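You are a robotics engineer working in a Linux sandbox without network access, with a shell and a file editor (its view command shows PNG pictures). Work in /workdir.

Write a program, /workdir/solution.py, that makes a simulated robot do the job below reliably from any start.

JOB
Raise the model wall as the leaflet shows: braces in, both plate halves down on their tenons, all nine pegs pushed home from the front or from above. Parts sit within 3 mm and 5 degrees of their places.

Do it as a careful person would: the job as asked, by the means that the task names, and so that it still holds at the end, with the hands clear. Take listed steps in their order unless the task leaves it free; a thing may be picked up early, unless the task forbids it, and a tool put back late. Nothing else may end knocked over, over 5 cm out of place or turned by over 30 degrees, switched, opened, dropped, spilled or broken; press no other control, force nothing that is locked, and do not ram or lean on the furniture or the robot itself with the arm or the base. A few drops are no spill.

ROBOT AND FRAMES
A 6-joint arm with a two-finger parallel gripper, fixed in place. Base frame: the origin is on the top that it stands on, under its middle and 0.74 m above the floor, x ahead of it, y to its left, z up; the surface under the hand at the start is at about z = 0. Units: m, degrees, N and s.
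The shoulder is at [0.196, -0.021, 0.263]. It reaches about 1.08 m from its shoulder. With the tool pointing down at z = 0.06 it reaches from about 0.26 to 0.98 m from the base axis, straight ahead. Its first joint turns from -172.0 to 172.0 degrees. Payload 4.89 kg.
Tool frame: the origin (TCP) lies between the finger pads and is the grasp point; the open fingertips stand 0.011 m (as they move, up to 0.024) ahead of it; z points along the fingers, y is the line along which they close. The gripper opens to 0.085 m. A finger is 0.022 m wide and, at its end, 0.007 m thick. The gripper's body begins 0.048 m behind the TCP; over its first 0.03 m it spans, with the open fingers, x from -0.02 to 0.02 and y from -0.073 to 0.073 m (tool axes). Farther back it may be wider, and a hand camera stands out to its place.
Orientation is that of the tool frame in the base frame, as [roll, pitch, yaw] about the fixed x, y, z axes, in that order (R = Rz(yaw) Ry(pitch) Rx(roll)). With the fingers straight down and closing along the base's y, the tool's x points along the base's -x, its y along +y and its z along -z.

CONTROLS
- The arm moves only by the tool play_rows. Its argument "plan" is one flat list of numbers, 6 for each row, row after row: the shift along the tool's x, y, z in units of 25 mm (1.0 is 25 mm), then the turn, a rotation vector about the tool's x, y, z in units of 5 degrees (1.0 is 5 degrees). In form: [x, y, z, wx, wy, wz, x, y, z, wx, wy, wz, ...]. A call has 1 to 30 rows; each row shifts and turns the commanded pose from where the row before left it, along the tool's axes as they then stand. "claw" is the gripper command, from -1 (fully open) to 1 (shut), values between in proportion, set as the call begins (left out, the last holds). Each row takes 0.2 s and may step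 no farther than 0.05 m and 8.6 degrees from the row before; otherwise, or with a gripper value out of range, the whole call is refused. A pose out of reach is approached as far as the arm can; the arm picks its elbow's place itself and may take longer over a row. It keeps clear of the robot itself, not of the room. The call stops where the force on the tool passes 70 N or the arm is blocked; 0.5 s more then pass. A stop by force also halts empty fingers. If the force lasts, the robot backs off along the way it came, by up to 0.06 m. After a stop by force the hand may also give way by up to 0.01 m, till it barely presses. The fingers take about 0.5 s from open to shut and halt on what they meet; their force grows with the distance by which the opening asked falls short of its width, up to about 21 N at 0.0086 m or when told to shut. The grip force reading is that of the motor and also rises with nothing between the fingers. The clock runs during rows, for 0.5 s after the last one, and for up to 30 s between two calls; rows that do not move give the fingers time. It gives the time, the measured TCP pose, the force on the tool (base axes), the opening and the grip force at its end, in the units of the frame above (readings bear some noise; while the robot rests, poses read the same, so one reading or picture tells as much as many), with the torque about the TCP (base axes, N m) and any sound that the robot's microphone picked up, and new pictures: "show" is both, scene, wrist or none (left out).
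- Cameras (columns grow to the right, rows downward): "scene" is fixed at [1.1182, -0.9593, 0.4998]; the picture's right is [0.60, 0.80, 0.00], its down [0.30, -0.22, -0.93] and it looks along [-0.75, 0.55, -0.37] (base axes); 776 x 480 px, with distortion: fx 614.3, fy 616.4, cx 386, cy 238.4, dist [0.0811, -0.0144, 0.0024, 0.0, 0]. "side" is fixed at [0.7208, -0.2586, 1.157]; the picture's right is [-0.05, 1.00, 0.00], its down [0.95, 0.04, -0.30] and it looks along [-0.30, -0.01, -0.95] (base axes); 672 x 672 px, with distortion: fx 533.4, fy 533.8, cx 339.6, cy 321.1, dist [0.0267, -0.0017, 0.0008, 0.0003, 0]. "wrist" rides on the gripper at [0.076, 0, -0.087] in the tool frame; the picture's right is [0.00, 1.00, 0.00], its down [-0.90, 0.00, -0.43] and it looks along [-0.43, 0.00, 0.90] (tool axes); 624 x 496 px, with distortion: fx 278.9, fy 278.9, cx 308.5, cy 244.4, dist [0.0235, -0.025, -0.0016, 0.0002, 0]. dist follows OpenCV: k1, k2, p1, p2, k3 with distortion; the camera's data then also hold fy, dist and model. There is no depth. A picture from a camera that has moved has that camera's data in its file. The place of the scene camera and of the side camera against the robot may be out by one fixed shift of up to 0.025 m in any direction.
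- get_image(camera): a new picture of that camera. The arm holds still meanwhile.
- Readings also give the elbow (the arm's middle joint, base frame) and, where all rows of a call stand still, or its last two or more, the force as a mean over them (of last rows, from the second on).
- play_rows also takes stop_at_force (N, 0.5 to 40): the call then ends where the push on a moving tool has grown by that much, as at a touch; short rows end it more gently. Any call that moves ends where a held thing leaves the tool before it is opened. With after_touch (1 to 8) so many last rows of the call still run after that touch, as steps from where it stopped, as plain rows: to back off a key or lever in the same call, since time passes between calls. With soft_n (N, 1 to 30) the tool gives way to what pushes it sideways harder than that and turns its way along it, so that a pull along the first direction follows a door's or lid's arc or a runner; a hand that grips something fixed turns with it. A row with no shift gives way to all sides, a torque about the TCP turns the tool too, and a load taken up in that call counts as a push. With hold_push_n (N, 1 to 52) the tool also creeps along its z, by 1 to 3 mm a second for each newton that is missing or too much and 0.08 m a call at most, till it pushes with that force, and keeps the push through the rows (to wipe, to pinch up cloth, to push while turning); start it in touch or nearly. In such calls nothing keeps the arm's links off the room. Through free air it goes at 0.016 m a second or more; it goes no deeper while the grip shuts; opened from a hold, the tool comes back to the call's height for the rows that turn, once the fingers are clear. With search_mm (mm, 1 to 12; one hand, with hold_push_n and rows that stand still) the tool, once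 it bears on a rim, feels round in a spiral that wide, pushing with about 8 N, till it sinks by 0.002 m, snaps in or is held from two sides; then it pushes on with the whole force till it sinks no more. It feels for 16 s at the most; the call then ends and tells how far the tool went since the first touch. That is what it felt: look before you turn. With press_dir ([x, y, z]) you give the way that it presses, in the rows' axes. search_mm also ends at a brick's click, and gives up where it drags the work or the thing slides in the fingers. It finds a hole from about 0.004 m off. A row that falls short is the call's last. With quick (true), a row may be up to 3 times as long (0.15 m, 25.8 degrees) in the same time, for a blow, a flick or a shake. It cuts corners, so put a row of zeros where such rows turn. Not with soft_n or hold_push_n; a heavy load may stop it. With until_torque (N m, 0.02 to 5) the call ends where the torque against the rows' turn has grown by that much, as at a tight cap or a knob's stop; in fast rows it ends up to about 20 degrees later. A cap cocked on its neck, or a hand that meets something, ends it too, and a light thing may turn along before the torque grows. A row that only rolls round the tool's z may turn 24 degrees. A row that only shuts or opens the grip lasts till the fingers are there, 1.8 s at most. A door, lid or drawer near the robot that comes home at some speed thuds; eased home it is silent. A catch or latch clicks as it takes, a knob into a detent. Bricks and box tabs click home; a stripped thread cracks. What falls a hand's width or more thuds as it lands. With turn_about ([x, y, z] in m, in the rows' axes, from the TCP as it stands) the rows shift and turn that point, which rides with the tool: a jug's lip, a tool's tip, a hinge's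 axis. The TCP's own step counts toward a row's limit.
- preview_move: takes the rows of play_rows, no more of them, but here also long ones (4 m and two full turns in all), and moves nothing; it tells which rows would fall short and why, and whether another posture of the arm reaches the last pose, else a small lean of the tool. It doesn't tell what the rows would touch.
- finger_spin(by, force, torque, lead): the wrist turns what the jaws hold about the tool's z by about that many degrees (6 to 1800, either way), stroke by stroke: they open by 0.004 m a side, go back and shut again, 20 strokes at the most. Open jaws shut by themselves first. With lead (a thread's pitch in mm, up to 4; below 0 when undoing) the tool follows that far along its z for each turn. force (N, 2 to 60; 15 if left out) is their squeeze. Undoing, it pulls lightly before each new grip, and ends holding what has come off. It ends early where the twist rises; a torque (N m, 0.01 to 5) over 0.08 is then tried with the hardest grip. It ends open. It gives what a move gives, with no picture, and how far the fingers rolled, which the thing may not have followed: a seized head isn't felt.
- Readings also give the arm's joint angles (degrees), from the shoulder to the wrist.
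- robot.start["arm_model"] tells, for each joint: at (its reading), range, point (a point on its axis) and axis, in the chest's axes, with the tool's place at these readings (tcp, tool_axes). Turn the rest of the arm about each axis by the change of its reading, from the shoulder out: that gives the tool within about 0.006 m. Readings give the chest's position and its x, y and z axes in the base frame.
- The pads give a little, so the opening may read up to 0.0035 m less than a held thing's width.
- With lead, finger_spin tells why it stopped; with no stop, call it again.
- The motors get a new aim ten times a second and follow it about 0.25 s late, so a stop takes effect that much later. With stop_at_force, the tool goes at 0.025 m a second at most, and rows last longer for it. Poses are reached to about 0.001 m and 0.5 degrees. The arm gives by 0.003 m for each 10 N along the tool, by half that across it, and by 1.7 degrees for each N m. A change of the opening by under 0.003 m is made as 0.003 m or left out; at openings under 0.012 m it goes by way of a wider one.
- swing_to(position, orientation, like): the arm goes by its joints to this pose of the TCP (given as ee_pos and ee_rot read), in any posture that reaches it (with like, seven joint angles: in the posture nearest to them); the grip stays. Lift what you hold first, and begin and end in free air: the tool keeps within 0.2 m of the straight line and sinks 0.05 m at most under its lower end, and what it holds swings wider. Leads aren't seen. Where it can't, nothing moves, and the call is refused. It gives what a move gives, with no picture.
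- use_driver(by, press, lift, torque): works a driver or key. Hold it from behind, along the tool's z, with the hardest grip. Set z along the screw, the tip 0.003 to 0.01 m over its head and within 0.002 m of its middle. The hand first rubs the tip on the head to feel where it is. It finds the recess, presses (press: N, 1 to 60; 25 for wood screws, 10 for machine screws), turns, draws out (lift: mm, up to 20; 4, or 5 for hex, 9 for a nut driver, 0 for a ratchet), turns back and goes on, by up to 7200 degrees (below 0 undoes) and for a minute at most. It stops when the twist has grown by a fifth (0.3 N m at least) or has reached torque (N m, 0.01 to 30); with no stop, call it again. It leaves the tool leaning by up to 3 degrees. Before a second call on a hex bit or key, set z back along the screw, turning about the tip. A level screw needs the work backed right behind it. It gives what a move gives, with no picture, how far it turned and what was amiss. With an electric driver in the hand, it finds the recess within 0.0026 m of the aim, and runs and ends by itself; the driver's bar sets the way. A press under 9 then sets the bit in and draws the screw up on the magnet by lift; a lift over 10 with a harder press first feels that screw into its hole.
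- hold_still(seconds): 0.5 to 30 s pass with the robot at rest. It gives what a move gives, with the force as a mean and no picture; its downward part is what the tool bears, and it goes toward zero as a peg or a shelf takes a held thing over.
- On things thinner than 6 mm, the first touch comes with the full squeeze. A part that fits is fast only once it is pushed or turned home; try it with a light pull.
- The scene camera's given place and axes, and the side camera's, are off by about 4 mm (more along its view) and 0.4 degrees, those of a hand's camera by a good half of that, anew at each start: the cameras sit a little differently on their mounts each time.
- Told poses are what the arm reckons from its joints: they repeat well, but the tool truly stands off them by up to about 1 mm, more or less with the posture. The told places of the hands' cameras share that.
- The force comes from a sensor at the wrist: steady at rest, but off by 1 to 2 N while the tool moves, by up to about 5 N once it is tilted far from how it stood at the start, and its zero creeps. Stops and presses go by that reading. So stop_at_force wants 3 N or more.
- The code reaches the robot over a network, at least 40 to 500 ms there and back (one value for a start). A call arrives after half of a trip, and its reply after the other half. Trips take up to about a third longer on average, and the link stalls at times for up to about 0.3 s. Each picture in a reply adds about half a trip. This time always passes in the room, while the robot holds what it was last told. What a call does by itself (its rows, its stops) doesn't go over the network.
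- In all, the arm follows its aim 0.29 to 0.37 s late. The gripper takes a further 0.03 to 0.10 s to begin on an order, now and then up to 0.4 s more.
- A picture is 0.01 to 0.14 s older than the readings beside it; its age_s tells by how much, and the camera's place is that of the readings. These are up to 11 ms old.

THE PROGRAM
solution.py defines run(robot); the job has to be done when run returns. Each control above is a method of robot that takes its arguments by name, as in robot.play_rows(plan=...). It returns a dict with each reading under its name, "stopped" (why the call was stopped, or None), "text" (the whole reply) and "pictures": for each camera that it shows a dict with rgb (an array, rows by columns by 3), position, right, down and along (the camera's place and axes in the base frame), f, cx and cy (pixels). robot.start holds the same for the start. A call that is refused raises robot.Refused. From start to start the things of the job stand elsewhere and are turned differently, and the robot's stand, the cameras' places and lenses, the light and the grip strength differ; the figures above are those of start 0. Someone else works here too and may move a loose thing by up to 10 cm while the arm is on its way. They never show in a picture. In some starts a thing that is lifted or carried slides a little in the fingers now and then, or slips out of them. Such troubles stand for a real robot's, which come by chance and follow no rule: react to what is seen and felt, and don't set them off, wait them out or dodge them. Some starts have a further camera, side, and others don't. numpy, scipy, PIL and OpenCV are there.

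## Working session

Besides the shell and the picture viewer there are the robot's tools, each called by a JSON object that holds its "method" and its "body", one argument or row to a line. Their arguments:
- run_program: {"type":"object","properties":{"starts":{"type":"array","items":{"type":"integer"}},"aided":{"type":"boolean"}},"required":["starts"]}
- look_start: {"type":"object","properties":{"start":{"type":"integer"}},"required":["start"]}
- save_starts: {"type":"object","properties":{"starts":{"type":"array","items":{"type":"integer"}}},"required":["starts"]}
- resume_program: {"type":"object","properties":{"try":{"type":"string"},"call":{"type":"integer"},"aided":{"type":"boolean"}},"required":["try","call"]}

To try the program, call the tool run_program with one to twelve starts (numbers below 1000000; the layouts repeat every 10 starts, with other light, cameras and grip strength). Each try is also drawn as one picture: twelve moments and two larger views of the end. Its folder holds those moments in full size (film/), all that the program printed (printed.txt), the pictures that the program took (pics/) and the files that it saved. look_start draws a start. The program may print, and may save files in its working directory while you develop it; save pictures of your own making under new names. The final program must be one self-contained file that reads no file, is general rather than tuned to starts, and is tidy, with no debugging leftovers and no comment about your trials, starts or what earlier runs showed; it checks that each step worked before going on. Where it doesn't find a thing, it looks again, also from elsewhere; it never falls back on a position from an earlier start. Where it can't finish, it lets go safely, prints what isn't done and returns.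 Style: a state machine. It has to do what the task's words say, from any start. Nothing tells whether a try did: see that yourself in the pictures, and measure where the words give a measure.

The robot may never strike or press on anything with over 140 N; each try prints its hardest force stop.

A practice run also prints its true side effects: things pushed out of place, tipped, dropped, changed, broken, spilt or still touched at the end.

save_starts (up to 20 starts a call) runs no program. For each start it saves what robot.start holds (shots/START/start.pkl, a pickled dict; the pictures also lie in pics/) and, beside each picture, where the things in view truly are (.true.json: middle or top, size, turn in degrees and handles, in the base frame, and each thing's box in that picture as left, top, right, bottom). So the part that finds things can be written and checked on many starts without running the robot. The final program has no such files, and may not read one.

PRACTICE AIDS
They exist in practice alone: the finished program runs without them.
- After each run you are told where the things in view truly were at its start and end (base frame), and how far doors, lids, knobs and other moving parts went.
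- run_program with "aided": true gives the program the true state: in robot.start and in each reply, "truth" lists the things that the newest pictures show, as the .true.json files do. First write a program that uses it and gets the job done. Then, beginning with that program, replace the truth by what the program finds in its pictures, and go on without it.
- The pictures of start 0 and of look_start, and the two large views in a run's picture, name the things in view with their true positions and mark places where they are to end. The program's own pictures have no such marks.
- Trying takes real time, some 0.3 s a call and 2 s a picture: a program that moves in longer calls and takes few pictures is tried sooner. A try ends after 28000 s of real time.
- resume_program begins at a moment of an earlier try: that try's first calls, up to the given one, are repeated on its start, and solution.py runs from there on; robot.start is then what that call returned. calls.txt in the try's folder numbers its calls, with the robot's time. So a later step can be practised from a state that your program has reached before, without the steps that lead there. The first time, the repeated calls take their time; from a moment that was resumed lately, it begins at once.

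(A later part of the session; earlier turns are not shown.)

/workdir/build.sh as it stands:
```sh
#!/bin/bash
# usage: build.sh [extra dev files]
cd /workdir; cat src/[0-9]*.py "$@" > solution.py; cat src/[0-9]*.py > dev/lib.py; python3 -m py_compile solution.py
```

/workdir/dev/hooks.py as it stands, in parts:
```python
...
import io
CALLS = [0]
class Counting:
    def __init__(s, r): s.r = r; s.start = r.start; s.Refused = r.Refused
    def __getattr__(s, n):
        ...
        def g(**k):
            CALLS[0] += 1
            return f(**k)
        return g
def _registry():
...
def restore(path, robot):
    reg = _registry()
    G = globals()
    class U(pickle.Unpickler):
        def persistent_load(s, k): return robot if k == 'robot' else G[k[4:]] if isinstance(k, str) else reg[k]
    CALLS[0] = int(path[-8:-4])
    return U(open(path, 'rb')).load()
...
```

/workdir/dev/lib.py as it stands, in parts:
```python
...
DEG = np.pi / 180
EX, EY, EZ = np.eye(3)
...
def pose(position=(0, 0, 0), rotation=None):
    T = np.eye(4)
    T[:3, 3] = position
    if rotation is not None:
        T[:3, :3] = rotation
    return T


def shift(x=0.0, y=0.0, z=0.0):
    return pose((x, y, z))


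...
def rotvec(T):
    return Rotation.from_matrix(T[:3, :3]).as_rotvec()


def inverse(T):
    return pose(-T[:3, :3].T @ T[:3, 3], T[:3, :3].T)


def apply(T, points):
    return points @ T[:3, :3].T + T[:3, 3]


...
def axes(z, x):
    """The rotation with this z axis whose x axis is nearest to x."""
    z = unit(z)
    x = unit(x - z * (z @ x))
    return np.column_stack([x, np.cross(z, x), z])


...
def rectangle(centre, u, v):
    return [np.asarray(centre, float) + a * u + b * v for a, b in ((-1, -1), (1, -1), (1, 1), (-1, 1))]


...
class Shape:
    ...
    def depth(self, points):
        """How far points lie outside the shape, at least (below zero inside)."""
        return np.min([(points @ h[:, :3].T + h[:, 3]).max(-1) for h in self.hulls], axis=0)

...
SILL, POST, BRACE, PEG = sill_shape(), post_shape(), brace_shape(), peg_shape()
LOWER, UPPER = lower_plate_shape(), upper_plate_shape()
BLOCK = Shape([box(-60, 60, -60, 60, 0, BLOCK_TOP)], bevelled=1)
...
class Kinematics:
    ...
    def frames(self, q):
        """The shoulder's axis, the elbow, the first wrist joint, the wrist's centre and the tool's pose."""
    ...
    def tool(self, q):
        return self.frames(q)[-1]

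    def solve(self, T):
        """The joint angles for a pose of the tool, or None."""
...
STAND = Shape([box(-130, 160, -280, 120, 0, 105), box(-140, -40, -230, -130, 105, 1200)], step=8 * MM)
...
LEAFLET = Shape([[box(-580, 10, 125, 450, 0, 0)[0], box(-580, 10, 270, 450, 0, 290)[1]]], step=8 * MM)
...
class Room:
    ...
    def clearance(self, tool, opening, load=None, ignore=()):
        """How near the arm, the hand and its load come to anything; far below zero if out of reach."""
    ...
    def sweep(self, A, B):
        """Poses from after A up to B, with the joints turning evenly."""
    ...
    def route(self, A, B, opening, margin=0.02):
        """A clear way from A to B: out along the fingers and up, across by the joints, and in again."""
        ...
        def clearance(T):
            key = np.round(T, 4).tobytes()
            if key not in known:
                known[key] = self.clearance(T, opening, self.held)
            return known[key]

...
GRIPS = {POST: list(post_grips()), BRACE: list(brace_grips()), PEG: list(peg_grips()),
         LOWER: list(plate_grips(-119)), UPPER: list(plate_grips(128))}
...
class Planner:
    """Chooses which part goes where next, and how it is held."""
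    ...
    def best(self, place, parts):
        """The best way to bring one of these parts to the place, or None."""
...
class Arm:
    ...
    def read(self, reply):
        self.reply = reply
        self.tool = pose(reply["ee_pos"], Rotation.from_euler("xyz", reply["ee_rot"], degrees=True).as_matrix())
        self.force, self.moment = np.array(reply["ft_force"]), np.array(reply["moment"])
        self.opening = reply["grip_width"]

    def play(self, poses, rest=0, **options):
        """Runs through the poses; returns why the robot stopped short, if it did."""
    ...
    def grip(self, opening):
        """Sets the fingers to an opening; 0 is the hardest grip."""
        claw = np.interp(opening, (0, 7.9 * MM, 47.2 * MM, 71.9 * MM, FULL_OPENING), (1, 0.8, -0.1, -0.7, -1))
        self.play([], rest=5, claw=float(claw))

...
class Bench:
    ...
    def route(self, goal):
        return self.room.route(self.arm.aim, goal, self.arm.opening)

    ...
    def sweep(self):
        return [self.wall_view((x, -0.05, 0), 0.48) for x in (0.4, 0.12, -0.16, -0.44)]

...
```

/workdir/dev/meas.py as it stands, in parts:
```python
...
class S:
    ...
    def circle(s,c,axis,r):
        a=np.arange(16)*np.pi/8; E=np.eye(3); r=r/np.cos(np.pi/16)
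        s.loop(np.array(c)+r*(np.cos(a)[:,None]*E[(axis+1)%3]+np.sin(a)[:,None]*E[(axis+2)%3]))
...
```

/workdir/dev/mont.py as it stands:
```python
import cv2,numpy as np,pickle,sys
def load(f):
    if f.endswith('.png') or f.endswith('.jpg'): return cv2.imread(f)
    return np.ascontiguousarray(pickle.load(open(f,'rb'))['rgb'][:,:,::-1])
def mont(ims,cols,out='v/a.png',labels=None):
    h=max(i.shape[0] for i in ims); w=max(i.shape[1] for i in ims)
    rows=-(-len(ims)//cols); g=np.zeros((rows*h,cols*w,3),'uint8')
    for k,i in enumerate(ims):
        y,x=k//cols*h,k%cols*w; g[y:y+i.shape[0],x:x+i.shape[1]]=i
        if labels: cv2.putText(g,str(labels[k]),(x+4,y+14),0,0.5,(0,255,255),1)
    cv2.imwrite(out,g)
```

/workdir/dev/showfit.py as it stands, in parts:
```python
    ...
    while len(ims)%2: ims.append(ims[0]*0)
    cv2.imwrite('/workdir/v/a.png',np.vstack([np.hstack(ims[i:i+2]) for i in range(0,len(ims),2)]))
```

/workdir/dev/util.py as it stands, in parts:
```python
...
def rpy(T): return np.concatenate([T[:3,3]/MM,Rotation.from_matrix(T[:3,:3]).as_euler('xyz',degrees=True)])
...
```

{"method": "run_program", "body": {
  "starts": [1]
}}

```text
start 1: the program crashed; ended at 176 s after 80 calls; force stops 0; side effects: none; picture: runs/011_start1/film.png
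truly, at the start (base frame, m): model post middle [0.527, -0.424, 0.02], turned 91.0 degrees; model post middle [0.439, -0.399, 0.02], turned 83.0 degrees; model post middle [0.544, -0.187, 0.02], turned 86.0 degrees; knee brace middle [0.422, -0.207, 0.009], turned 101.0 degrees; knee brace middle [0.433, -0.062, 0.009], turned 116.0 degrees; knee brace middle [0.539, 0.041, 0.009], turned 80.0 degrees; knee brace middle [0.428, 0.138, 0.009], turned 97.0 degrees; lower plate half middle [0.323, -0.602, 0.024], turned 171.0 degrees; upper plate half middle [0.394, -0.71, 0.024], turned 178.0 degrees; headed peg middle [0.31, 0.12, 0.037], turned 65.0 degrees; headed peg middle [0.274, 0.137, 0.037], turned 65.0 degrees; headed peg middle [0.237, 0.154, 0.037], turned 65.0 degrees; headed peg middle [0.327, 0.156, 0.037], turned 65.0 degrees; headed peg middle [0.29, 0.173, 0.037], turned 65.0 degrees; headed peg middle [0.254, 0.19, 0.037], turned 65.0 degrees; headed peg middle [0.344, 0.192, 0.037], turned 65.0 degrees
truly, at the end (base frame, m): model post middle [0.32, -0.475, 0.114], turned -90.0 degrees; model post middle [0.32, -0.26, 0.114], turned -90.0 degrees; model post middle [0.544, -0.187, 0.02], turned 86.0 degrees; knee brace middle [0.422, -0.207, 0.009], turned 101.0 degrees; knee brace middle [0.433, -0.062, 0.009], turned 116.0 degrees; knee brace middle [0.539, 0.041, 0.009], turned 80.0 degrees; knee brace middle [0.428, 0.138, 0.009], turned 97.0 degrees; lower plate half middle [0.323, -0.602, 0.024], turned 171.0 degrees; upper plate half middle [0.394, -0.71, 0.024], turned 178.0 degrees; headed peg middle [0.31, 0.12, 0.037], turned 65.0 degrees; headed peg middle [0.274, 0.137, 0.037], turned 65.0 degrees; headed peg middle [0.237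, 0.154, 0.037], turned 65.0 degrees; headed peg middle [0.327, 0.156, 0.037], turned 65.0 degrees; headed peg middle [0.29, 0.173, 0.037], turned 65.0 degrees; headed peg middle [0.254, 0.19, 0.037], turned 65.0 degrees; headed peg middle [0.344, 0.192, 0.037], turned 65.0 degrees
1.7 -0.9  2.4  1. ] 
    [-0.4  0.2  6.7 -0.4  1.2  0.9] 
    [-0.9  0.3  3.1 -0.4  0.3  0.5] 
    [-0.4  0.3  0.8 -0.6  1.6  0.7] 
    [-0.2  0.5  0.6  0.1  1.6  4.3] 
    [ 0.1  0.8  0.4 -0.7  1.6  7.3] 
    [ 0.2  0.6  0.5  0.1  1.1 13.1] 
    [ 0.4  0.6  0.3  2.7  2.6 19.2] 
 load [-0.63 -0.06 -0.18  0.03 -0.68  0.01] s0.92 n114 e[0.1  0.11 0.17 0.23 0.21 0.26] depth 0.34359939330142264
 after [ 2.29 -0.65 -0.24 -0.36 -1.38 -0.11] s0.90 n252 e[0.11 0.12 0.03 0.03 0.11 0.36] [ 0.77 -0.13  0.63 -0.29 -0.16 -0.36]
middle post lying [-0.42  0.04 -0.04  0.2  -0.13  0.03] s0.98 n288 e[0.05 0.04 0.07 0.09 0.17 0.02]
 approach None [ 0.2   1.42 -0.51  0.15 -0.3  -0.01] width 0.044 25.9 [ 0.3  0.7 -0.2]
 held None [ 0.28  0.13 -0.11 -0.22 -0.4  -0.32] s0.89 n148 e[0.07 0.09 0.15 0.22 0.18 0.14] [-0.8  0.2 -2.1]
 load [ 0.2  -0.13 -0.17  0.33 -0.17  0.22] s0.90 n148 e[0.06 0.09 0.11 0.22 0.16 0.14]
 wall [-0.74 -0.12  0.03  0.04 -0.1  -0.06] s0.92 n212 e[0.12 0.1  0.09 0.07 0.09 0.04]
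 at entry [-0.4  0.  29.4  0.   0.   0. ] [-0.17  0.04  0.19]
    [-0.5  0.3 27.3 -0.1  0.4  0.2] 
    [-1.   0.4 19.4  0.1  0.4  0.7] 
    [-0.7  0.1 18.  -0.1  1.9  0.5] 
    [-0.7  0.5 15.3  0.1  1.2  1.2] 
    [-0.5  0.2 14.1 -0.3  2.8  1.4] 
    [-0.7  0.5 11.7  0.3  1.3  0.3] 
    [-0.5  0.2  9.6 -0.2  1.7  1.2] 
    [-0.5  0.7  7.1  0.3  1.   1.5] 
    [-0.2  0.4  6.  -0.2  2.2  1.5] 
    [-0.3  0.7  3.7 -0.4  1.   1.1] 
    [-0.4  0.5  1.7 -0.1  1.3  1. ] 
    [-0.3  0.6  1.2 -0.3  0.3  4. ] 
    [ 0.3  0.4  0.8 -0.2  2.5  8.6] 
    [ 0.3  0.4  0.5  0.1  0.8 15.4] 
    [ 0.3  0.4  0.2  2.6  0.2 22.1] 
 load [-1.02 -0.03 -0.15  0.13  0.31 -0.26] s0.87 n109 e[0.07 0.1  0.13 0.25 0.25 0.16] depth 0.23688723559892635
 after [ 1.07 -0.93 -0.35 -0.48 -0.2   0.41] s0.88 n251 e[0.16 0.11 0.04 0.03 0.1  0.34] [ 0.06 -0.55  0.75  0.15  0.26  0.61]
Traceback (most recent call last):
  File "solution.py", line 1361, in run
    job(b, h, places)
    ~~~^^^^^^^^^^^^^^
  File "solution.py", line 1279, in job
    view = b.travel(part.pose @ h.grip.taking @ shift(z=-0.06))
  File "solution.py", line 1137, in travel
    return self.arm.look(poses)
           ~~~~~~~~~~~~~^^^^^^^
  File "solution.py", line 1101, in look
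    raise Trouble(stopped)
<run_path>.Trouble: out of reach
```

```bash
cd /workdir && head -30 runs/011_start1/printed.txt; tail -5 runs/011_start1/calls.txt | cut -c1-600; ls runs/011_start1/state*
```

```text
left post lying [-0.28  0.23 -0.06  0.15 -0.13  0.07] s0.96 n288 e[0.05 0.03 0.08 0.06 0.17 0.02]
 approach None [ 0.31  0.64 -0.32  0.05 -0.    0.16] width 0.0465 22.2 [ 1.1 -1.   2.7]
 held None [-0.78 -0.19  1.31  0.19  0.07 -0.07] s0.96 n150 e[0.08 0.08 0.13 0.15 0.1  0.16] [ 0.3  0.6 -1.9]
 load [-0.23 -0.08  0.39  0.32  0.46  0.32] s0.97 n150 e[0.08 0.08 0.13 0.17 0.11 0.18]
 wall [-0.13 -0.35  0.75  0.15  0.13 -0.12] s0.90 n202 e[0.16 0.09 0.1  0.06 0.07 0.05]
 at entry [-0.4  0.2 29.1  0.   0.   0. ] [ 0.07 -0.01 -0.26]
    [-0.5  0.1 26.7 -0.6  0.3  0.6] 
    [-0.3 -0.6 25.5 -0.4  1.2  1.5] 
    [-0.2  0.2 24.5 -2.   1.5  2.3] 
    [-0.1 -0.1 21.4 -0.8  1.6  0.6] 
    [-0.1  0.  19.1 -0.3  0.7  0.1] 
    [-0.1 -0.2 11.7 -0.9  2.4  1. ] 
    [-0.4  0.2  6.7 -0.4  1.2  0.9] 
    [-0.9  0.3  3.1 -0.4  0.3  0.5] 
    [-0.4  0.3  0.8 -0.6  1.6  0.7] 
    [-0.2  0.5  0.6  0.1  1.6  4.3] 
    [ 0.1  0.8  0.4 -0.7  1.6  7.3] 
    [ 0.2  0.6  0.5  0.1  1.1 13.1] 
    [ 0.4  0.6  0.3  2.7  2.6 19.2] 
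 load [-0.63 -0.06 -0.18  0.03 -0.68  0.01] s0.92 n114 e[0.1  0.11 0.17 0.23 0.21 0.26] depth 0.34359939330142264
 after [ 2.29 -0.65 -0.24 -0.36 -1.38 -0.11] s0.90 n252 e[0.11 0.12 0.03 0.03 0.11 0.36] [ 0.77 -0.13  0.63 -0.29 -0.16 -0.36]
middle post lying [-0.42  0.04 -0.04  0.2  -0.13  0.03] s0.98 n288 e[0.05 0.04 0.07 0.09 0.17 0.02]
 approach None [ 0.2   1.42 -0.51  0.15 -0.3  -0.01] width 0.044 25.9 [ 0.3  0.7 -0.2]
 held None [ 0.28  0.13 -0.11 -0.22 -0.4  -0.32] s0.89 n148 e[0.07 0.09 0.15 0.22 0.18 0.14] [-0.8  0.2 -2.1]
 load [ 0.2  -0.13 -0.17  0.33 -0.17  0.22] s0.90 n148 e[0.06 0.09 0.11 0.22 0.16 0.14]
 wall [-0.74 -0.12  0.03  0.04 -0.1  -0.06] s0.92 n212 e[0.12 0.1  0.09 0.07 0.09 0.04]
 at entry [-0.4  0.  29.4  0.   0.   0. ] [-0.17  0.04  0.19]
    [-0.5  0.3 27.3 -0.1  0.4  0.2] 
    [-1.   0.4 19.4  0.1  0.4  0.7] 
    [-0.7  0.1 18.  -0.1  1.9  0.5] 
76 167.6 s play_rows
77 170.4 s play_rows
78 172.6 s play_rows
79 174.8 s play_rows
80 176.3 s play_rows
runs/011_start1/state0011.pkl
runs/011_start1/state0044.pkl
runs/011_start1/state0078.pkl
```

View /workdir/runs/011_start1/film.png

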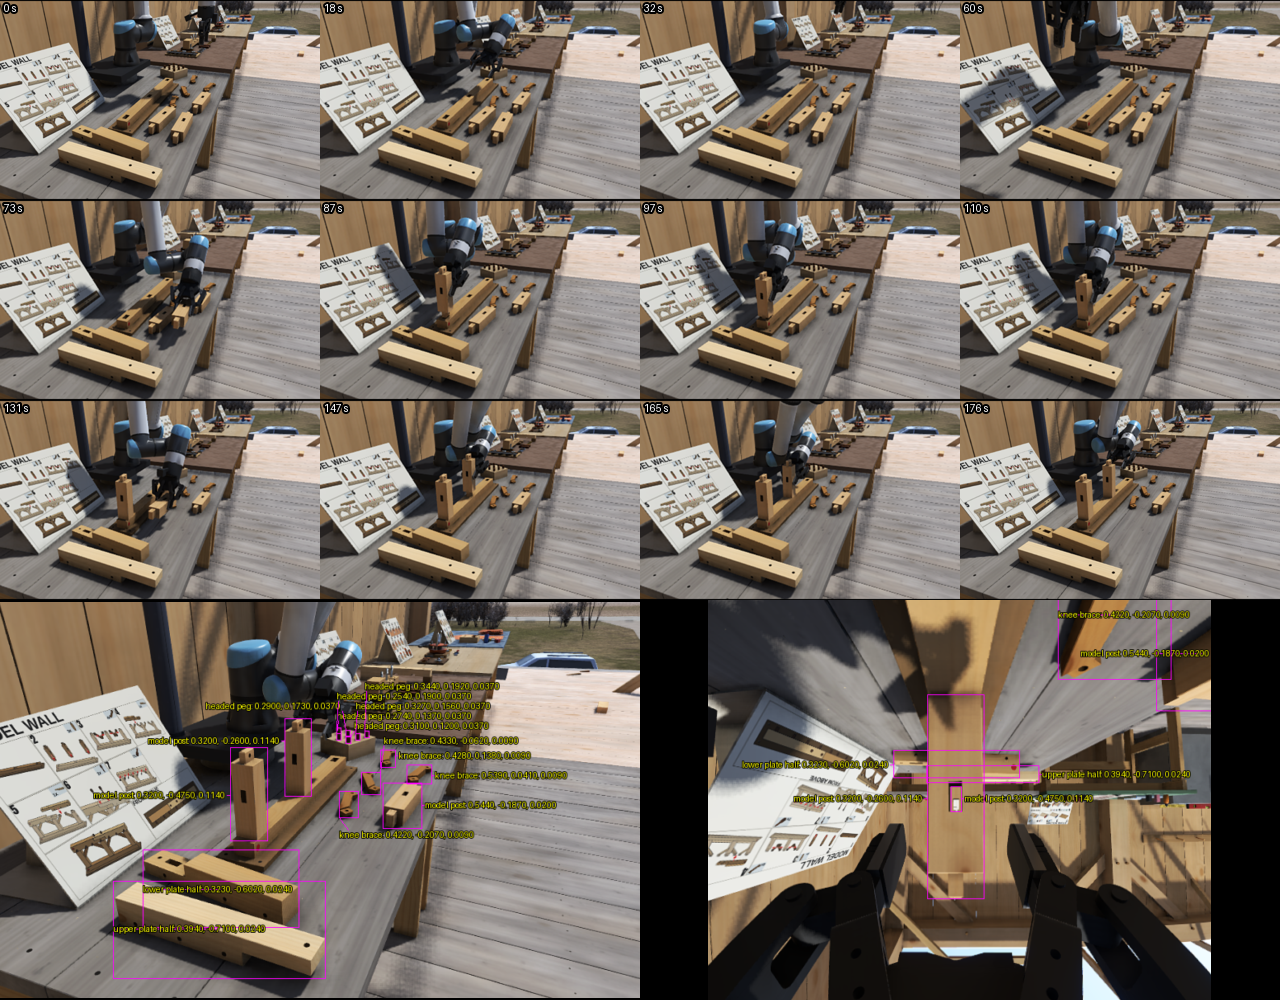

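```bash
cd /workdir && export OMP_NUM_THREADS=1 OPENBLAS_NUM_THREADS=1; cat >> dev/util.py <<'E'
import lib as _lib
def load_state(path):
    G=vars(_lib); reg=[SILL, BLOCK, LOWER, UPPER, POST, BRACE, PEG, STAND, LEAFLET] + [g for s in (POST, BRACE, PEG, LOWER, UPPER) for g in GRIPS[s]]
    class U(pickle.Unpickler):
        def persistent_load(s,k): return None if k=='robot' else G[k[4:]] if isinstance(k,str) else reg[k]
    return U(open(path,'rb')).load()
E
cat > dev/t9.py <<'E'
from util import *
b,places=load_state('/workdir/runs/011_start1/state0078.pkl')
planner=Planner(b.room,b.wall)
todo=[p for p in places if not p.home]
parts=[t for t in b.room.things if t.shape is todo[0].shape and t not in b.built]
h=planner.best(todo[0],parts); print(h.cost,h.opening)
r=b.room.route(b.arm.aim,h.part.pose@h.grip.taking@shift(z=-.06),h.opening)
K=b.arm.kinematics
print(b.arm.reply['joint angles'])
for T in [b.arm.aim]+r: print(rpy(T).round(0),(K.solve(T)/DEG).round(0),round(b.room.clearance(T,h.opening)*1e3))
print(K.limits/DEG)
E
cd dev; python3 t9.py
```

```text
0.3337220905547165 0.057999999999999996
[-31.0, 46.8, 0.0, 157.5, 246.6, 137.8, 39.5]
[ 320. -209.  144.  179.   60.   89.] [-31.  47. 158. 247. 138.  40.] 8
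[ 320. -192.  154.  179.   60.   89.] [-27.  42. 159. 240. 140.  44.] 27
[ 320. -175.  164.  179.   60.   89.] [-23.  37. 160. 232. 143.  49.] 37
[ 320. -157.  174.  179.   60.   89.] [-19.  31. 161. 221. 145.  55.] 40
[ 331. -158.  167. -168.   59.  104.] [-19.  31. 159. 219. 144.  49.] 40
[ 342. -159.  160. -157.   56.  118.] [-18.  31. 157. 216. 144.  42.] 40
[ 352. -159.  154. -148.   51.  129.] [-18.  31. 156. 214. 144.  35.] 40
[ 363. -159.  147. -142.   47.  138.] [-18.  32. 154. 212. 143.  28.] 40
[ 374. -160.  141. -137.   41.  145.] [-17.  32. 152. 209. 143.  22.] 40
[ 384. -160.  136. -133.   35.  152.] [-17.  32. 151. 207. 142.  15.] 40
[ 395. -159.  130. -131.   29.  158.] [-17.  33. 149. 205. 142.   8.] 40
[ 405. -159.  124. -129.   23.  163.] [-16.  33. 148. 203. 141.   1.] 40
[ 416. -159.  119. -128.   17.  168.] [-16.  33. 146. 200. 141.  -5.] 40
[ 426. -158.  114. -128.   10.  172.] [-16.  34. 144. 198. 140. -12.] 40
[ 436. -157.  109. -128.    4.  177.] [-15.  34. 143. 196. 140. -19.] 40
[ 446. -156.  105. -128.   -2. -179.] [-15.  34. 141. 193. 139. -26.] 40
[ 456. -155.  101. -129.   -8. -174.] [-15.  35. 140. 191. 139. -33.] 40
[ 466. -154.   96. -131.  -14. -169.] [-15.  35. 138. 189. 139. -39.] 40
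[ 476. -153.   93. -133.  -20. -163.] [-14.  35. 136. 186. 138. -46.] 40
[ 485. -151.   89. -136.  -25. -157.] [-14.  35. 135. 184. 138. -53.] 39
[ 495. -150.   85. -140.  -30. -151.] [-14.  36. 133. 182. 137. -60.] 39
[ 504. -148.   82. -145.  -35. -143.] [-13.  36. 132. 180. 137. -66.] 37
[ 513. -146.   79. -150.  -39. -135.] [-13.  36. 130. 177. 136. -73.] 30
[ 523. -144.   76. -157.  -42. -126.] [-13.  37. 128. 175. 136. -80.] 24
[ 531. -142.   74. -164.  -44. -116.] [-12.  37. 127. 173. 135. -87.] 16
[ 540. -139.   72. -172.  -45. -105.] [-12.  37. 125. 170. 135. -93.] 11
[ 549. -137.   70.  180.  -45.  -94.] [ -12.   38.  124.  168.  134. -100.] 7
[[-170.  170.]
 [ -95.  112.]
 [   2.  164.]
 [ -66.  273.]
 [-170.  170.]
 [-175.  175.]]
```

```bash
cd /workdir && python3 - <<'E'
s=open('dev/hooks.py').read()
s=s.replace("""            return f(**k)
""","""            r = f(**k)
            if isinstance(r, dict) and (r.get('stopped') or 'out of reach' in r.get('text', '')) and VERBOSE: print('   !', CALLS[0], r['text'][:400].replace('\\n', ' | '))
            return r
""").replace("CALLS = [0]","CALLS = [0]\nVERBOSE = True")
open('dev/hooks.py','w').write(s)
E
cat > dev/ex8.py <<'E'

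def run(robot):
    robot = Counting(robot)
    b, places = restore('/workdir/runs/011_start1/state0078.pkl', robot)
    planner = Planner(b.room, b.wall)
    todo=[p for p in places if not p.home]
    parts=[t for t in b.room.things if t.shape is todo[0].shape and t not in b.built]
    h=planner.best(todo[0],parts)
    r=b.room.route(b.arm.aim,h.part.pose@h.grip.taking@shift(z=-.06),h.opening)
    plan=[]
    for A, B in zip([b.arm.aim] + r, r):
        step = inverse(A) @ B
        plan += list(step[:3, 3] / 0.025) + list(rotvec(step) / DEG / 5)
    p=robot.preview_move(plan=[float(v) for v in plan]); print(p)
    b.arm.play(r); print(b.arm.reply['text'])
E
./build.sh dev/hooks.py dev/ex8.py
```

```text
(no output)
```

{"method": "resume_program", "body": {
  "try": "runs/011_start1",
  "call": 78
}}

```text
start 1: the program ran to its end; ended at 174 s after 2 calls; force stops 0; side effects: none; picture: runs/012_start1/film.png
truly, at the start (base frame, m): model post middle [0.527, -0.424, 0.02], turned 91.0 degrees; model post middle [0.439, -0.399, 0.02], turned 83.0 degrees; model post middle [0.544, -0.187, 0.02], turned 86.0 degrees; knee brace middle [0.422, -0.207, 0.009], turned 101.0 degrees; knee brace middle [0.433, -0.062, 0.009], turned 116.0 degrees; knee brace middle [0.539, 0.041, 0.009], turned 80.0 degrees; knee brace middle [0.428, 0.138, 0.009], turned 97.0 degrees; lower plate half middle [0.323, -0.602, 0.024], turned 171.0 degrees; upper plate half middle [0.394, -0.71, 0.024], turned 178.0 degrees; headed peg middle [0.31, 0.12, 0.037], turned 65.0 degrees; headed peg middle [0.274, 0.137, 0.037], turned 65.0 degrees; headed peg middle [0.237, 0.154, 0.037], turned 65.0 degrees; headed peg middle [0.327, 0.156, 0.037], turned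 65.0 degrees; headed peg middle [0.29, 0.173, 0.037], turned 65.0 degrees; headed peg middle [0.254, 0.19, 0.037], turned 65.0 degrees; headed peg middle [0.344, 0.192, 0.037], turned 65.0 degrees
truly, at the end (base frame, m): model post middle [0.32, -0.475, 0.114], turned -90.0 degrees; model post middle [0.32, -0.26, 0.114], turned -90.0 degrees; model post middle [0.544, -0.187, 0.02], turned 86.0 degrees; knee brace middle [0.422, -0.207, 0.009], turned 101.0 degrees; knee brace middle [0.433, -0.062, 0.009], turned 116.0 degrees; knee brace middle [0.539, 0.041, 0.009], turned 80.0 degrees; knee brace middle [0.428, 0.138, 0.009], turned 97.0 degrees; lower plate half middle [0.323, -0.602, 0.024], turned 171.0 degrees; upper plate half middle [0.394, -0.71, 0.024], turned 178.0 degrees; headed peg middle [0.31, 0.12, 0.037], turned 65.0 degrees; headed peg middle [0.274, 0.137, 0.037], turned 65.0 degrees; headed peg middle [0.237, 0.154, 0.037], turned 65.0 degrees; headed peg middle [0.327, 0.156, 0.037], turned 65.0 degrees; headed peg middle [0.29, 0.173, 0.037], turned 65.0 degrees; headed peg middle [0.254, 0.19, 0.037], turned 65.0 degrees; headed peg middle [0.344, 0.192, 0.037], turned 65.0 degrees
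{'stopped': None, 'text': "would fall short: row 3 (row 3: the arm would meet the robot's body; short by 0.019 m and 0.0 degrees; another posture of the arm reaches the last pose)", 'would fall short': "row 3 (row 3: the arm would meet the robot's body; short by 0.019 m and 0.0 degrees; another posture of the arm reaches the last pose)", 'pictures': {}}
   ! 80 t: 174.4 | ee_pos: [0.3207, -0.1743, 0.1647] | ee_rot: [179.2, 60.3, 89.5] | ft_force: [-0.7, 1.3, -0.5] | moment: [-0.11, -0.08, 0.09] | grip_width: 0.0524 | gripper_force: 0.0 | joint angles: [-22.9, 36.8, 0.0, 159.8, 231.4, 142.9, 49.4] | elbow: [0.2971, -0.0931, 0.6029] | out of reach, approached as far as the arm can: row 3 (row 3: the arm would meet the robot's body; short by 0.019 m and 0.0 degrees) | joints a
t: 174.4
ee_pos: [0.3207, -0.1743, 0.1647]
ee_rot: [179.2, 60.3, 89.5]
ft_force: [-0.7, 1.3, -0.5]
moment: [-0.11, -0.08, 0.09]
grip_width: 0.0524
gripper_force: 0.0
joint angles: [-22.9, 36.8, 0.0, 159.8, 231.4, 142.9, 49.4]
elbow: [0.2971, -0.0931, 0.6029]
out of reach, approached as far as the arm can: row 3 (row 3: the arm would meet the robot's body; short by 0.019 m and 0.0 degrees)
joints allow a turn about the tool's z of: [120.0, -220.0]
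chest position: [-0.0001, -0.0002, 0.263]
chest axes: [[1.0, 0.0001, 0.0], [-0.0001, 1.0, 0.0], [0.0, 0.0, 1.0]]
```

```bash
cd /workdir && cat > dev/ex8.py <<'E'

def run(robot):
    b, places = restore('/workdir/runs/011_start1/state0011.pkl', robot)
    K=b.arm.kinematics; rng=np.random.default_rng(1); out=[]
    home=pose((0.5,0,0.3),axes(-EZ,-EX))
    b.arm.play(b.room.sweep(b.arm.aim,home))
    q0=K.solve(home)
    while len(out)<700:
        q=np.array([rng.uniform(-100,40),rng.uniform(-30,70),rng.uniform(120,163),rng.uniform(40,270),rng.uniform(16,164),rng.uniform(-170,170)])*DEG
        T=K.tool(q)
        s=K.solve(T)
        if s is None or np.abs(s-q).max()>1e-3 or T[2,2]>0.3 or T[2,3]<0.0 or T[2,3]>0.4 or np.hypot(T[0,3]-.06,T[1,3])<.12: continue
        qs=[q0+s*(q-q0) for s in np.concatenate([np.linspace(0,.6,9)[:-1],np.linspace(.6,1,23)])]
        Ts=[K.tool(x) for x in qs]; plan=[]
        for A,B in zip(Ts,Ts[1:]):
            step = inverse(A) @ B
            plan += list(step[:3, 3] / 0.025) + list(rotvec(step) / DEG / 5)
        try: p=robot.preview_move(plan=[float(v) for v in plan])
        except robot.Refused as e: continue
        out.append((np.array(qs),p['text']))
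    pickle.dump(out,open('prev.pkl','wb'))
    for o in out[:8]: print(o[1][:200])
E
./build.sh dev/hooks.py dev/ex8.py
```

```text
(no output)
```

{"method": "resume_program", "body": {
  "try": "runs/011_start1",
  "call": 11
}}

```text
start 1: the program ran to its end; ended at 166 s after 701 calls; force stops 0; side effects: none; picture: runs/013_start1/film.png
truly, at the start (base frame, m): model post middle [0.527, -0.424, 0.02], turned 91.0 degrees; model post middle [0.439, -0.399, 0.02], turned 83.0 degrees; model post middle [0.544, -0.187, 0.02], turned 86.0 degrees; knee brace middle [0.422, -0.207, 0.009], turned 101.0 degrees; knee brace middle [0.433, -0.062, 0.009], turned 116.0 degrees; knee brace middle [0.539, 0.041, 0.009], turned 80.0 degrees; knee brace middle [0.428, 0.138, 0.009], turned 97.0 degrees; lower plate half middle [0.323, -0.602, 0.024], turned 171.0 degrees; upper plate half middle [0.394, -0.71, 0.024], turned 178.0 degrees; headed peg middle [0.31, 0.12, 0.037], turned 65.0 degrees; headed peg middle [0.274, 0.137, 0.037], turned 65.0 degrees; headed peg middle [0.237, 0.154, 0.037], turned 65.0 degrees; headed peg middle [0.327, 0.156, 0.037], turned 65.0 degrees; headed peg middle [0.29, 0.173, 0.037], turned 65.0 degrees; headed peg middle [0.254, 0.19, 0.037], turned 65.0 degrees; headed peg middle [0.344, 0.192, 0.037], turned 65.0 degrees
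truly, at the end (base frame, m): model post middle [0.527, -0.424, 0.02], turned 91.0 degrees; model post middle [0.439, -0.399, 0.02], turned 83.0 degrees; model post middle [0.544, -0.187, 0.02], turned 86.0 degrees; knee brace middle [0.422, -0.207, 0.009], turned 101.0 degrees; knee brace middle [0.433, -0.062, 0.009], turned 116.0 degrees; knee brace middle [0.539, 0.041, 0.009], turned 80.0 degrees; knee brace middle [0.428, 0.138, 0.009], turned 97.0 degrees; lower plate half middle [0.323, -0.602, 0.024], turned 171.0 degrees; upper plate half middle [0.394, -0.71, 0.024], turned 178.0 degrees; headed peg middle [0.31, 0.12, 0.037], turned 65.0 degrees; headed peg middle [0.274, 0.137, 0.037], turned 65.0 degrees; headed peg middle [0.237, 0.154, 0.037], turned 65.0 degrees; headed peg middle [0.327, 0.156, 0.037], turned 65.0 degrees; headed peg middle [0.29, 0.173, 0.037], turned 65.0 degrees; headed peg middle [0.254, 0.19, 0.037], turned 65.0 degrees; headed peg middle [0.344, 0.192, 0.037], turned 65.0 degrees
every row is in reach
every row is in reach
every row is in reach
every row is in reach
would fall short: row 26, 27, 28, 29, 30 (row 26: the arm would meet the robot's body; short by 0.003 m and 2.0 degrees; no clear posture reaches the last pose from here; it does with the tool turned 
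every row is in reach
would fall short: row 19, 20, 21, 22, 23, 24, 25, 26, 27, 28, 29, 30 (row 19: the arm would meet the robot's body; short by 0.01 m and 1.0 degrees; no clear posture reaches the last pose from here; it
would fall short: row 26, 27, 28, 29, 30 (row 26: the arm would meet the robot's body; short by 0.007 m and 1.0 degrees; no clear posture reaches the last pose from here; it does with the tool turned
```

```bash
cd /workdir/dev && export OMP_NUM_THREADS=1 OPENBLAS_NUM_THREADS=1; cat > t10.py <<'E'
from util import *
import re,collections
b,places=load_state('/workdir/runs/011_start1/state0011.pkl'); K=b.arm.kinematics
out=pickle.load(open('/workdir/runs/013_start1/prev.pkl','rb'))
ok=[];bad=[];C=collections.Counter()
for qs,t in out:
    m=re.search(r'\(row (\d+): ([^;]*);',t)
    if not m: ok+=list(qs[9:]); C['ok']+=1; continue
    k=int(m.group(1)); C[m.group(2)]+=1
    ok+=list(qs[9:k])
    if 'body' in m.group(2) or 'itself' in m.group(2): bad.append((qs[k-1],qs[k],m.group(2)))
print(C,len(ok))
pickle.dump((ok,bad),open('self.pkl','wb'))
def feats(q):
    n,e,f,w,T=K.frames(q); rad=np.array([np.cos(q[0]),np.sin(q[0]),0]); Rr=np.array([rad,n,EZ])
    return np.concatenate([q/DEG,Rr@(f-K.base)*1e3,Rr@(w-K.base)*1e3,Rr@(T[:3,3]-K.base)*1e3, T[:3,3]*1e3])
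np.set_printoptions(precision=0)
bad.sort(key=lambda x:feats(x[1])[6])
for a,q,_ in bad[::9]: print(feats(q))
print(K.base,K.upper_arm,K.forearm,K.wrist_link,K.offset,K.hand)
E
python3 t10.py
```

```text
Counter({'ok': 527, "the arm would meet the robot's body": 173}) 14165
[ -90.  -25.  160.  136.  148.  -87.   98.    0.  110.  198.  134.  112.  201.  -72.  -16.  -13. -201.  247.]
[  30.  -13.  161.  108.  148. -151.  114.    0.   82.  190.  134.   18.  108.  -72.  -80.  189.   -8.  183.]
[  15.   45.  161.  252.   98.   65.  132.   -0.  -53.  201.  134.   19.  374.  101. -147.  395.  194.  116.]
[-52.  -8. 158.  61.  29.  88. 138.   0.  81. 140. 134. -19.  21. 345. -21. 345. 195. 242.]
[  17.    4.  159.  148.   73.  -60.  142.    0.   48.  238.  134.   21.  177.  206. -201.  171.  248.   62.]
[  31.   50.  157.  241.  112.  -60.  146.    0.  -76.  230.  134.  -22.  353.   45. -210.  337.  222.   53.]
[-31. -15. 153.  73.  31. -72. 152.   0. 119. 195. 134.  28.  84. 342. -24. 307. 251. 239.]
[  -4.   52.  155.  201.  144.  135.  159.    0.  -89.  259.  134.  -98.  245.  -61. -241.  300.  -80.   22.]
[  11.  -10.  151.  134.  148. -114.  173.    0.  112.  272.  134.  100.  256.  -70.  -29.  324.  -21.  234.]
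[   1.   18.  153.  123.   96.  -44.  191.   -0.   17.  257.  134.  -58.   77.  108. -217.  134.  109.   46.]
[ -42.   12.  151.  237.  151.   48.  202.   -0.   41.  229.  134.  138.  343.  -77.  106.  264. -287.  369.]
[-28. -11. 143.  79.  74. -83. 213.  -0. 155. 273. 134.  75.  87. 199. -66. 230. 134. 197.]
[ -50.   59.  142.  237.  148.  125.  222.   -0. -146.  303.  134.  -87.  377.  -72. -190.  250. -334.   73.]
[-54.  -9. 140.  74.  78.  86. 230.  -0. 165. 286. 134.  82.  90. 183. -50. 260.  36. 213.]
[  -8.   60.  139.  216.  152. -129.  239.   -0. -156.  334.  134. -127.  367.  -80. -235.  412. -131.   28.]
[ 25.   5. 143.  75.  92.   3. 246.   0.  94. 276. 134.  -1.  46. 125. -74.  50. 132. 189.]
[ -55.   24.  143.  125.  133.  -45.  261.    0.    7.  336.  134.  -59.  218.  -31. -191.  158. -198.   72.]
[ -54.   18.  140.  236.  152. -110.  281.   -0.   42.  301.  134.  140.  411.  -80.  118.  237. -379.  381.]
[ -77.   23.  135.  117.  147. -113.  310.   -0.   25.  385.  134.  -42.  297.  -69. -140.   58. -305.  123.]
[ -75.   37.  124.   50.  152. -137.  387.   -0.  -29.  352.  134. -123.  244.  -79.  -83.   48. -257.  180.]
[ 0. -0.  0.] 0.42505639074703094 0.3919468576419191 0.10005410220960467 0.13400797499919437 0.24206117
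```

```bash
cd /workdir/dev && export OMP_NUM_THREADS=1 OPENBLAS_NUM_THREADS=1; cat > t11.py <<'E'
from util import *
b,places=load_state('/workdir/runs/011_start1/state0011.pkl'); K=b.arm.kinematics
ok,bad=pickle.load(open('self.pkl','rb'))
def segs(q):
    n,e,f,w,T=K.frames(q); z=T[:3,2]; B=K.base; s=f+K.offset*n
    L=lambda a,b:np.linspace(a,b,12)
    A=dict(col=L(B-.16*EZ,B+.02*EZ),sh=L(B,B+.158*n),up=np.linspace(B+.138*n,e+.138*n,25),fore=np.linspace(e+.007*n,f+.007*n,25))
    Bd=dict(w1=L(f-.015*n,s),w2=L(s,w),fl=L(w-.02*z,w+.08*z),hand=L(w+.1*z,w+.17*z),fing=apply(T,np.array([(0,y,z) for y in (-.05,0,.05) for z in (-.05,0.0)])),cam=apply(T,np.array([[.078,0,-.1]])),back=apply(T,np.array([[-.046,0,-.106]])))
    r={}
    for kb,pb in Bd.items():
        for ka,pa in A.items():
            r[ka+'-'+kb]=np.linalg.norm(pa[:,None]-pb,axis=2).min()
        r['stand-'+kb]=b.room.fixtures[0].shape.depth(pb).min()
    return r
names=list(segs(ok[0]))
O=np.array([list(segs(q).values()) for q in ok[::1]]); Bd=np.array([list(segs(q).values()) for _,q,_ in bad])
pickle.dump((names,O,Bd),open('selff.pkl','wb'))
th=O.min(0)
for k,n in enumerate(names): print(n,round(th[k]*1e3),(Bd[:,k]<th[k]).sum(),(Bd[:,k]<th[k]+.005).sum(),(O[:,k]<th[k]+.005).sum())
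for m in (0,.003,.006,.01,.02): print(m,(Bd<th+m).any(1).mean(),(O<th+m).any(1).mean())
E
python3 t11.py
```

```text
col-w1 134 12 22 13
sh-w1 140 7 17 6
up-w1 129 7 18 8
fore-w1 5 0 173 14165
stand-w1 -2 1 2 3
col-w2 176 0 0 1
sh-w2 140 7 18 6
up-w2 114 0 0 1
fore-w2 127 0 173 14165
stand-w2 43 1 2 2
col-fl 168 0 0 1
sh-fl 118 1 1 2
up-fl 95 0 0 1
fore-fl 79 0 0 2
stand-fl 31 1 1 1
col-hand 138 1 1 2
sh-hand 113 2 2 4
up-hand 124 2 5 4
fore-hand 73 0 0 1
stand-hand -31 0 1 1
col-fing 90 2 3 5
sh-fing 76 3 7 2
up-fing 88 5 14 3
fore-fing 93 0 0 1
stand-fing -52 0 1 4
col-cam 119 1 1 2
sh-cam 89 1 3 2
up-cam 101 4 10 6
fore-cam 36 0 0 8
stand-cam -6 0 1 2
col-back 111 1 1 1
sh-back 84 1 1 3
up-back 101 2 2 8
fore-back 44 0 0 2
stand-back -1 1 1 3
0 0.2138728323699422 0.0
0.003 1.0 1.0
0.006 1.0 1.0
0.01 1.0 1.0
0.02 1.0 1.0
```

```bash
cd /workdir/dev && export OMP_NUM_THREADS=1 OPENBLAS_NUM_THREADS=1; cat > t12.py <<'E'
from util import *
b,places=load_state('/workdir/runs/011_start1/state0011.pkl'); K=b.arm.kinematics
names,O,Bd=pickle.load(open('selff.pkl','rb')); ok,bad=pickle.load(open('self.pkl','rb'))
keep=[k for k,n in enumerate(names) if n not in('fore-w1','fore-w2') and 'stand' not in n]
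names=[names[k] for k in keep]; O=O[:,keep]; Bd=Bd[:,keep]
th=np.zeros(len(names))
for lam in (1,2,4,10):
  for it in range(4):
    for k in range(len(names)):
        t=th.copy(); t[k]=0; cb=(Bd<t).any(1); co=(O<t).any(1)
        cands=np.append(0,Bd[~cb,k]+1e-4)
        sc=[lam*(Bd[~cb,k]<c).sum()-(O[~co,k]<c).sum() for c in cands]
        th[k]=cands[int(np.argmax(sc))]
  print(lam,{n:round(t*1e3) for n,t in zip(names,th) if t},(Bd<th).any(1).sum(),(O<th).any(1).sum())
np.set_printoptions(precision=0)
def feats(q):
    n,e,f,w,T=K.frames(q); rad=np.array([np.cos(q[0]),np.sin(q[0]),0]); Rr=np.array([rad,n,EZ])
    return np.concatenate([q/DEG,Rr@(f-K.base)*1e3,Rr@(w-K.base)*1e3,Rr@(T[:3,3]-K.base)*1e3, T[:3,3]*1e3])
for i in np.flatnonzero(~(Bd<th).any(1))[::3]: print(feats(bad[i][1]))
E
python3 t12.py
```

```text
1 {'col-w1': 134, 'sh-w1': 143, 'sh-w2': 140, 'up-hand': 120, 'col-fing': 90, 'sh-fing': 80, 'up-fing': 92, 'fore-fing': 105, 'col-cam': 117, 'up-cam': 103} 59 7
2 {'sh-w1': 150, 'sh-w2': 140, 'up-hand': 120, 'col-fing': 98, 'up-fing': 97, 'fore-fing': 107, 'col-cam': 117, 'up-cam': 103} 92 55
4 {'sh-w1': 150, 'sh-w2': 140, 'fore-fl': 94, 'up-hand': 120, 'col-fing': 100, 'sh-fing': 86, 'up-fing': 97, 'fore-fing': 110, 'col-cam': 136, 'up-cam': 103} 108 98
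10 {'col-w1': 146, 'sh-w1': 150, 'col-fl': 200, 'fore-fl': 93, 'col-hand': 174, 'up-hand': 120, 'col-fing': 100, 'sh-fing': 86, 'up-fing': 97, 'fore-fing': 113, 'col-cam': 147, 'up-cam': 103} 128 228
[ -75.   48.  147.  213.   48.   94.  214.   -0.  -93.  309.  134.  -62.  365.  297. -232.  442. -275.   31.]
[ -76.   63.  131.  238.  147. -154.  285.   -0. -190.  357.  134. -120.  449.  -68. -216.  102. -453.   47.]
[ -50.   59.  142.  237.  148.  125.  222.   -0. -146.  303.  134.  -87.  377.  -72. -190.  250. -334.   73.]
[ -20.   54.  155.  206.   40.   17.  156.   -0.  -93.  256.  134.  -97.  250.  320. -251.  405.  214.   12.]
[ -77.   38.  132.   96.  138. -107.  328.   -0.  -51.  355.  134. -147.  199.  -46. -191.   60. -204.   72.]
[ -88.   49.  143.   97.   27.   15.  241.    0. -103.  233.  134. -202.  125.  350. -194.  415. -111.   69.]
[ -73.   35.  157.  208.  132.  -80.  164.    0.  -36.  260.  134.   -8.  311.  -28. -180.  125. -306.   83.]
[   1.   11.  158.   98.   53.   54.  154.    0.   32.  186.  134.  -63.    1.  278. -124.   55.  278.  139.]
[   9.   21.  139.   92.   89.  -66.  284.    0.   27.  321.  134.  -66.   96.  138. -155.  133.  151.  108.]
[ -55.   24.  143.  125.  133.  -45.  261.    0.    7.  336.  134.  -59.  218.  -31. -191.  158. -198.   72.]
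[ -55.   48.  157.  192.   32.  -29.  149.    0.  -72.  247.  134.  -95.  217.  338. -221.  461.   18.   42.]
[ -46.  -15.  150.   94.   70.   41.  167.   -0.  135.  243.  134.   70.   96.  217. -104.  283.   80.  159.]
[ -85.   55.  136.  103.   90.  127.  271.    0. -140.  274.  134. -240.   32.  134. -246.  196.  -21.   17.]
[ -64.   53.  137.  216.   48.  -65.  270.    0. -130.  360.  134.  -86.  438.  295. -249.  516. -267.   14.]
[ -94.   48.  147.  266.  103.    1.  217.    0.  -94.  248.  134.    1.  472.   79.  -73.  102. -477.  190.]
```

```bash
cd /workdir/dev && export OMP_NUM_THREADS=1 OPENBLAS_NUM_THREADS=1; cat > t13.py <<'E'
from util import *
b,places=load_state('/workdir/runs/011_start1/state0011.pkl'); K=b.arm.kinematics
ok,bad=pickle.load(open('self.pkl','rb'))
names,O,Bd=pickle.load(open('selff.pkl','rb'))
th={'sh-w1': 143, 'sh-w2': 140, 'up-hand': 120, 'col-fing': 90, 'sh-fing': 80, 'up-fing': 92, 'fore-fing': 105, 'col-cam': 117, 'up-cam': 103}
expl=np.zeros(len(Bd),bool)
for n,t in th.items(): expl|=Bd[:,names.index(n)]<t*1e-3
def pts(q):
    n,e,f,w,T=K.frames(q); return dict(first=f,second=f+K.offset*n,wrist=w,flange=w+.1*T[:3,2],tcp=T[:3,3])
P=[pts(q) for q in ok]; Q=[pts(x[1]) for x,e in zip(bad,expl) if not e]
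ims=[]
for key in ('first','wrist','tcp'):
    A=np.array([p[key] for p in P]); Bq=np.array([p[key] for p in Q])
    for mode in (0,1):
        im=np.full((500,500,3),255,'uint8')
        def px(p): return (int(150+p[0]*700),int(220-p[1]*700)) if mode==0 else (int(np.hypot(p[0]-.06,p[1])*1000),int(480-p[2]*1000))
        for p in A[np.argsort(-A[:,2])]:
            if mode==1 or p[2]<.26: c=int(np.clip(p[2]*900,0,230)); cv2.circle(im,px(p),1,(c,c,c),-1)
        for p in Bq: cv2.circle(im,px(p),3,(0,int(np.clip(p[2]*700,0,255)),255),-1)
        if mode==0: cv2.rectangle(im,px((-.13,-.28)),px((.16,.12)),(255,0,0))
        cv2.putText(im,key,(5,15),0,.5,(0,0,0)); ims.append(im)
mont(ims,2,'/workdir/v/a.png')
E
python3 t13.py
```

```text
(no output)
```

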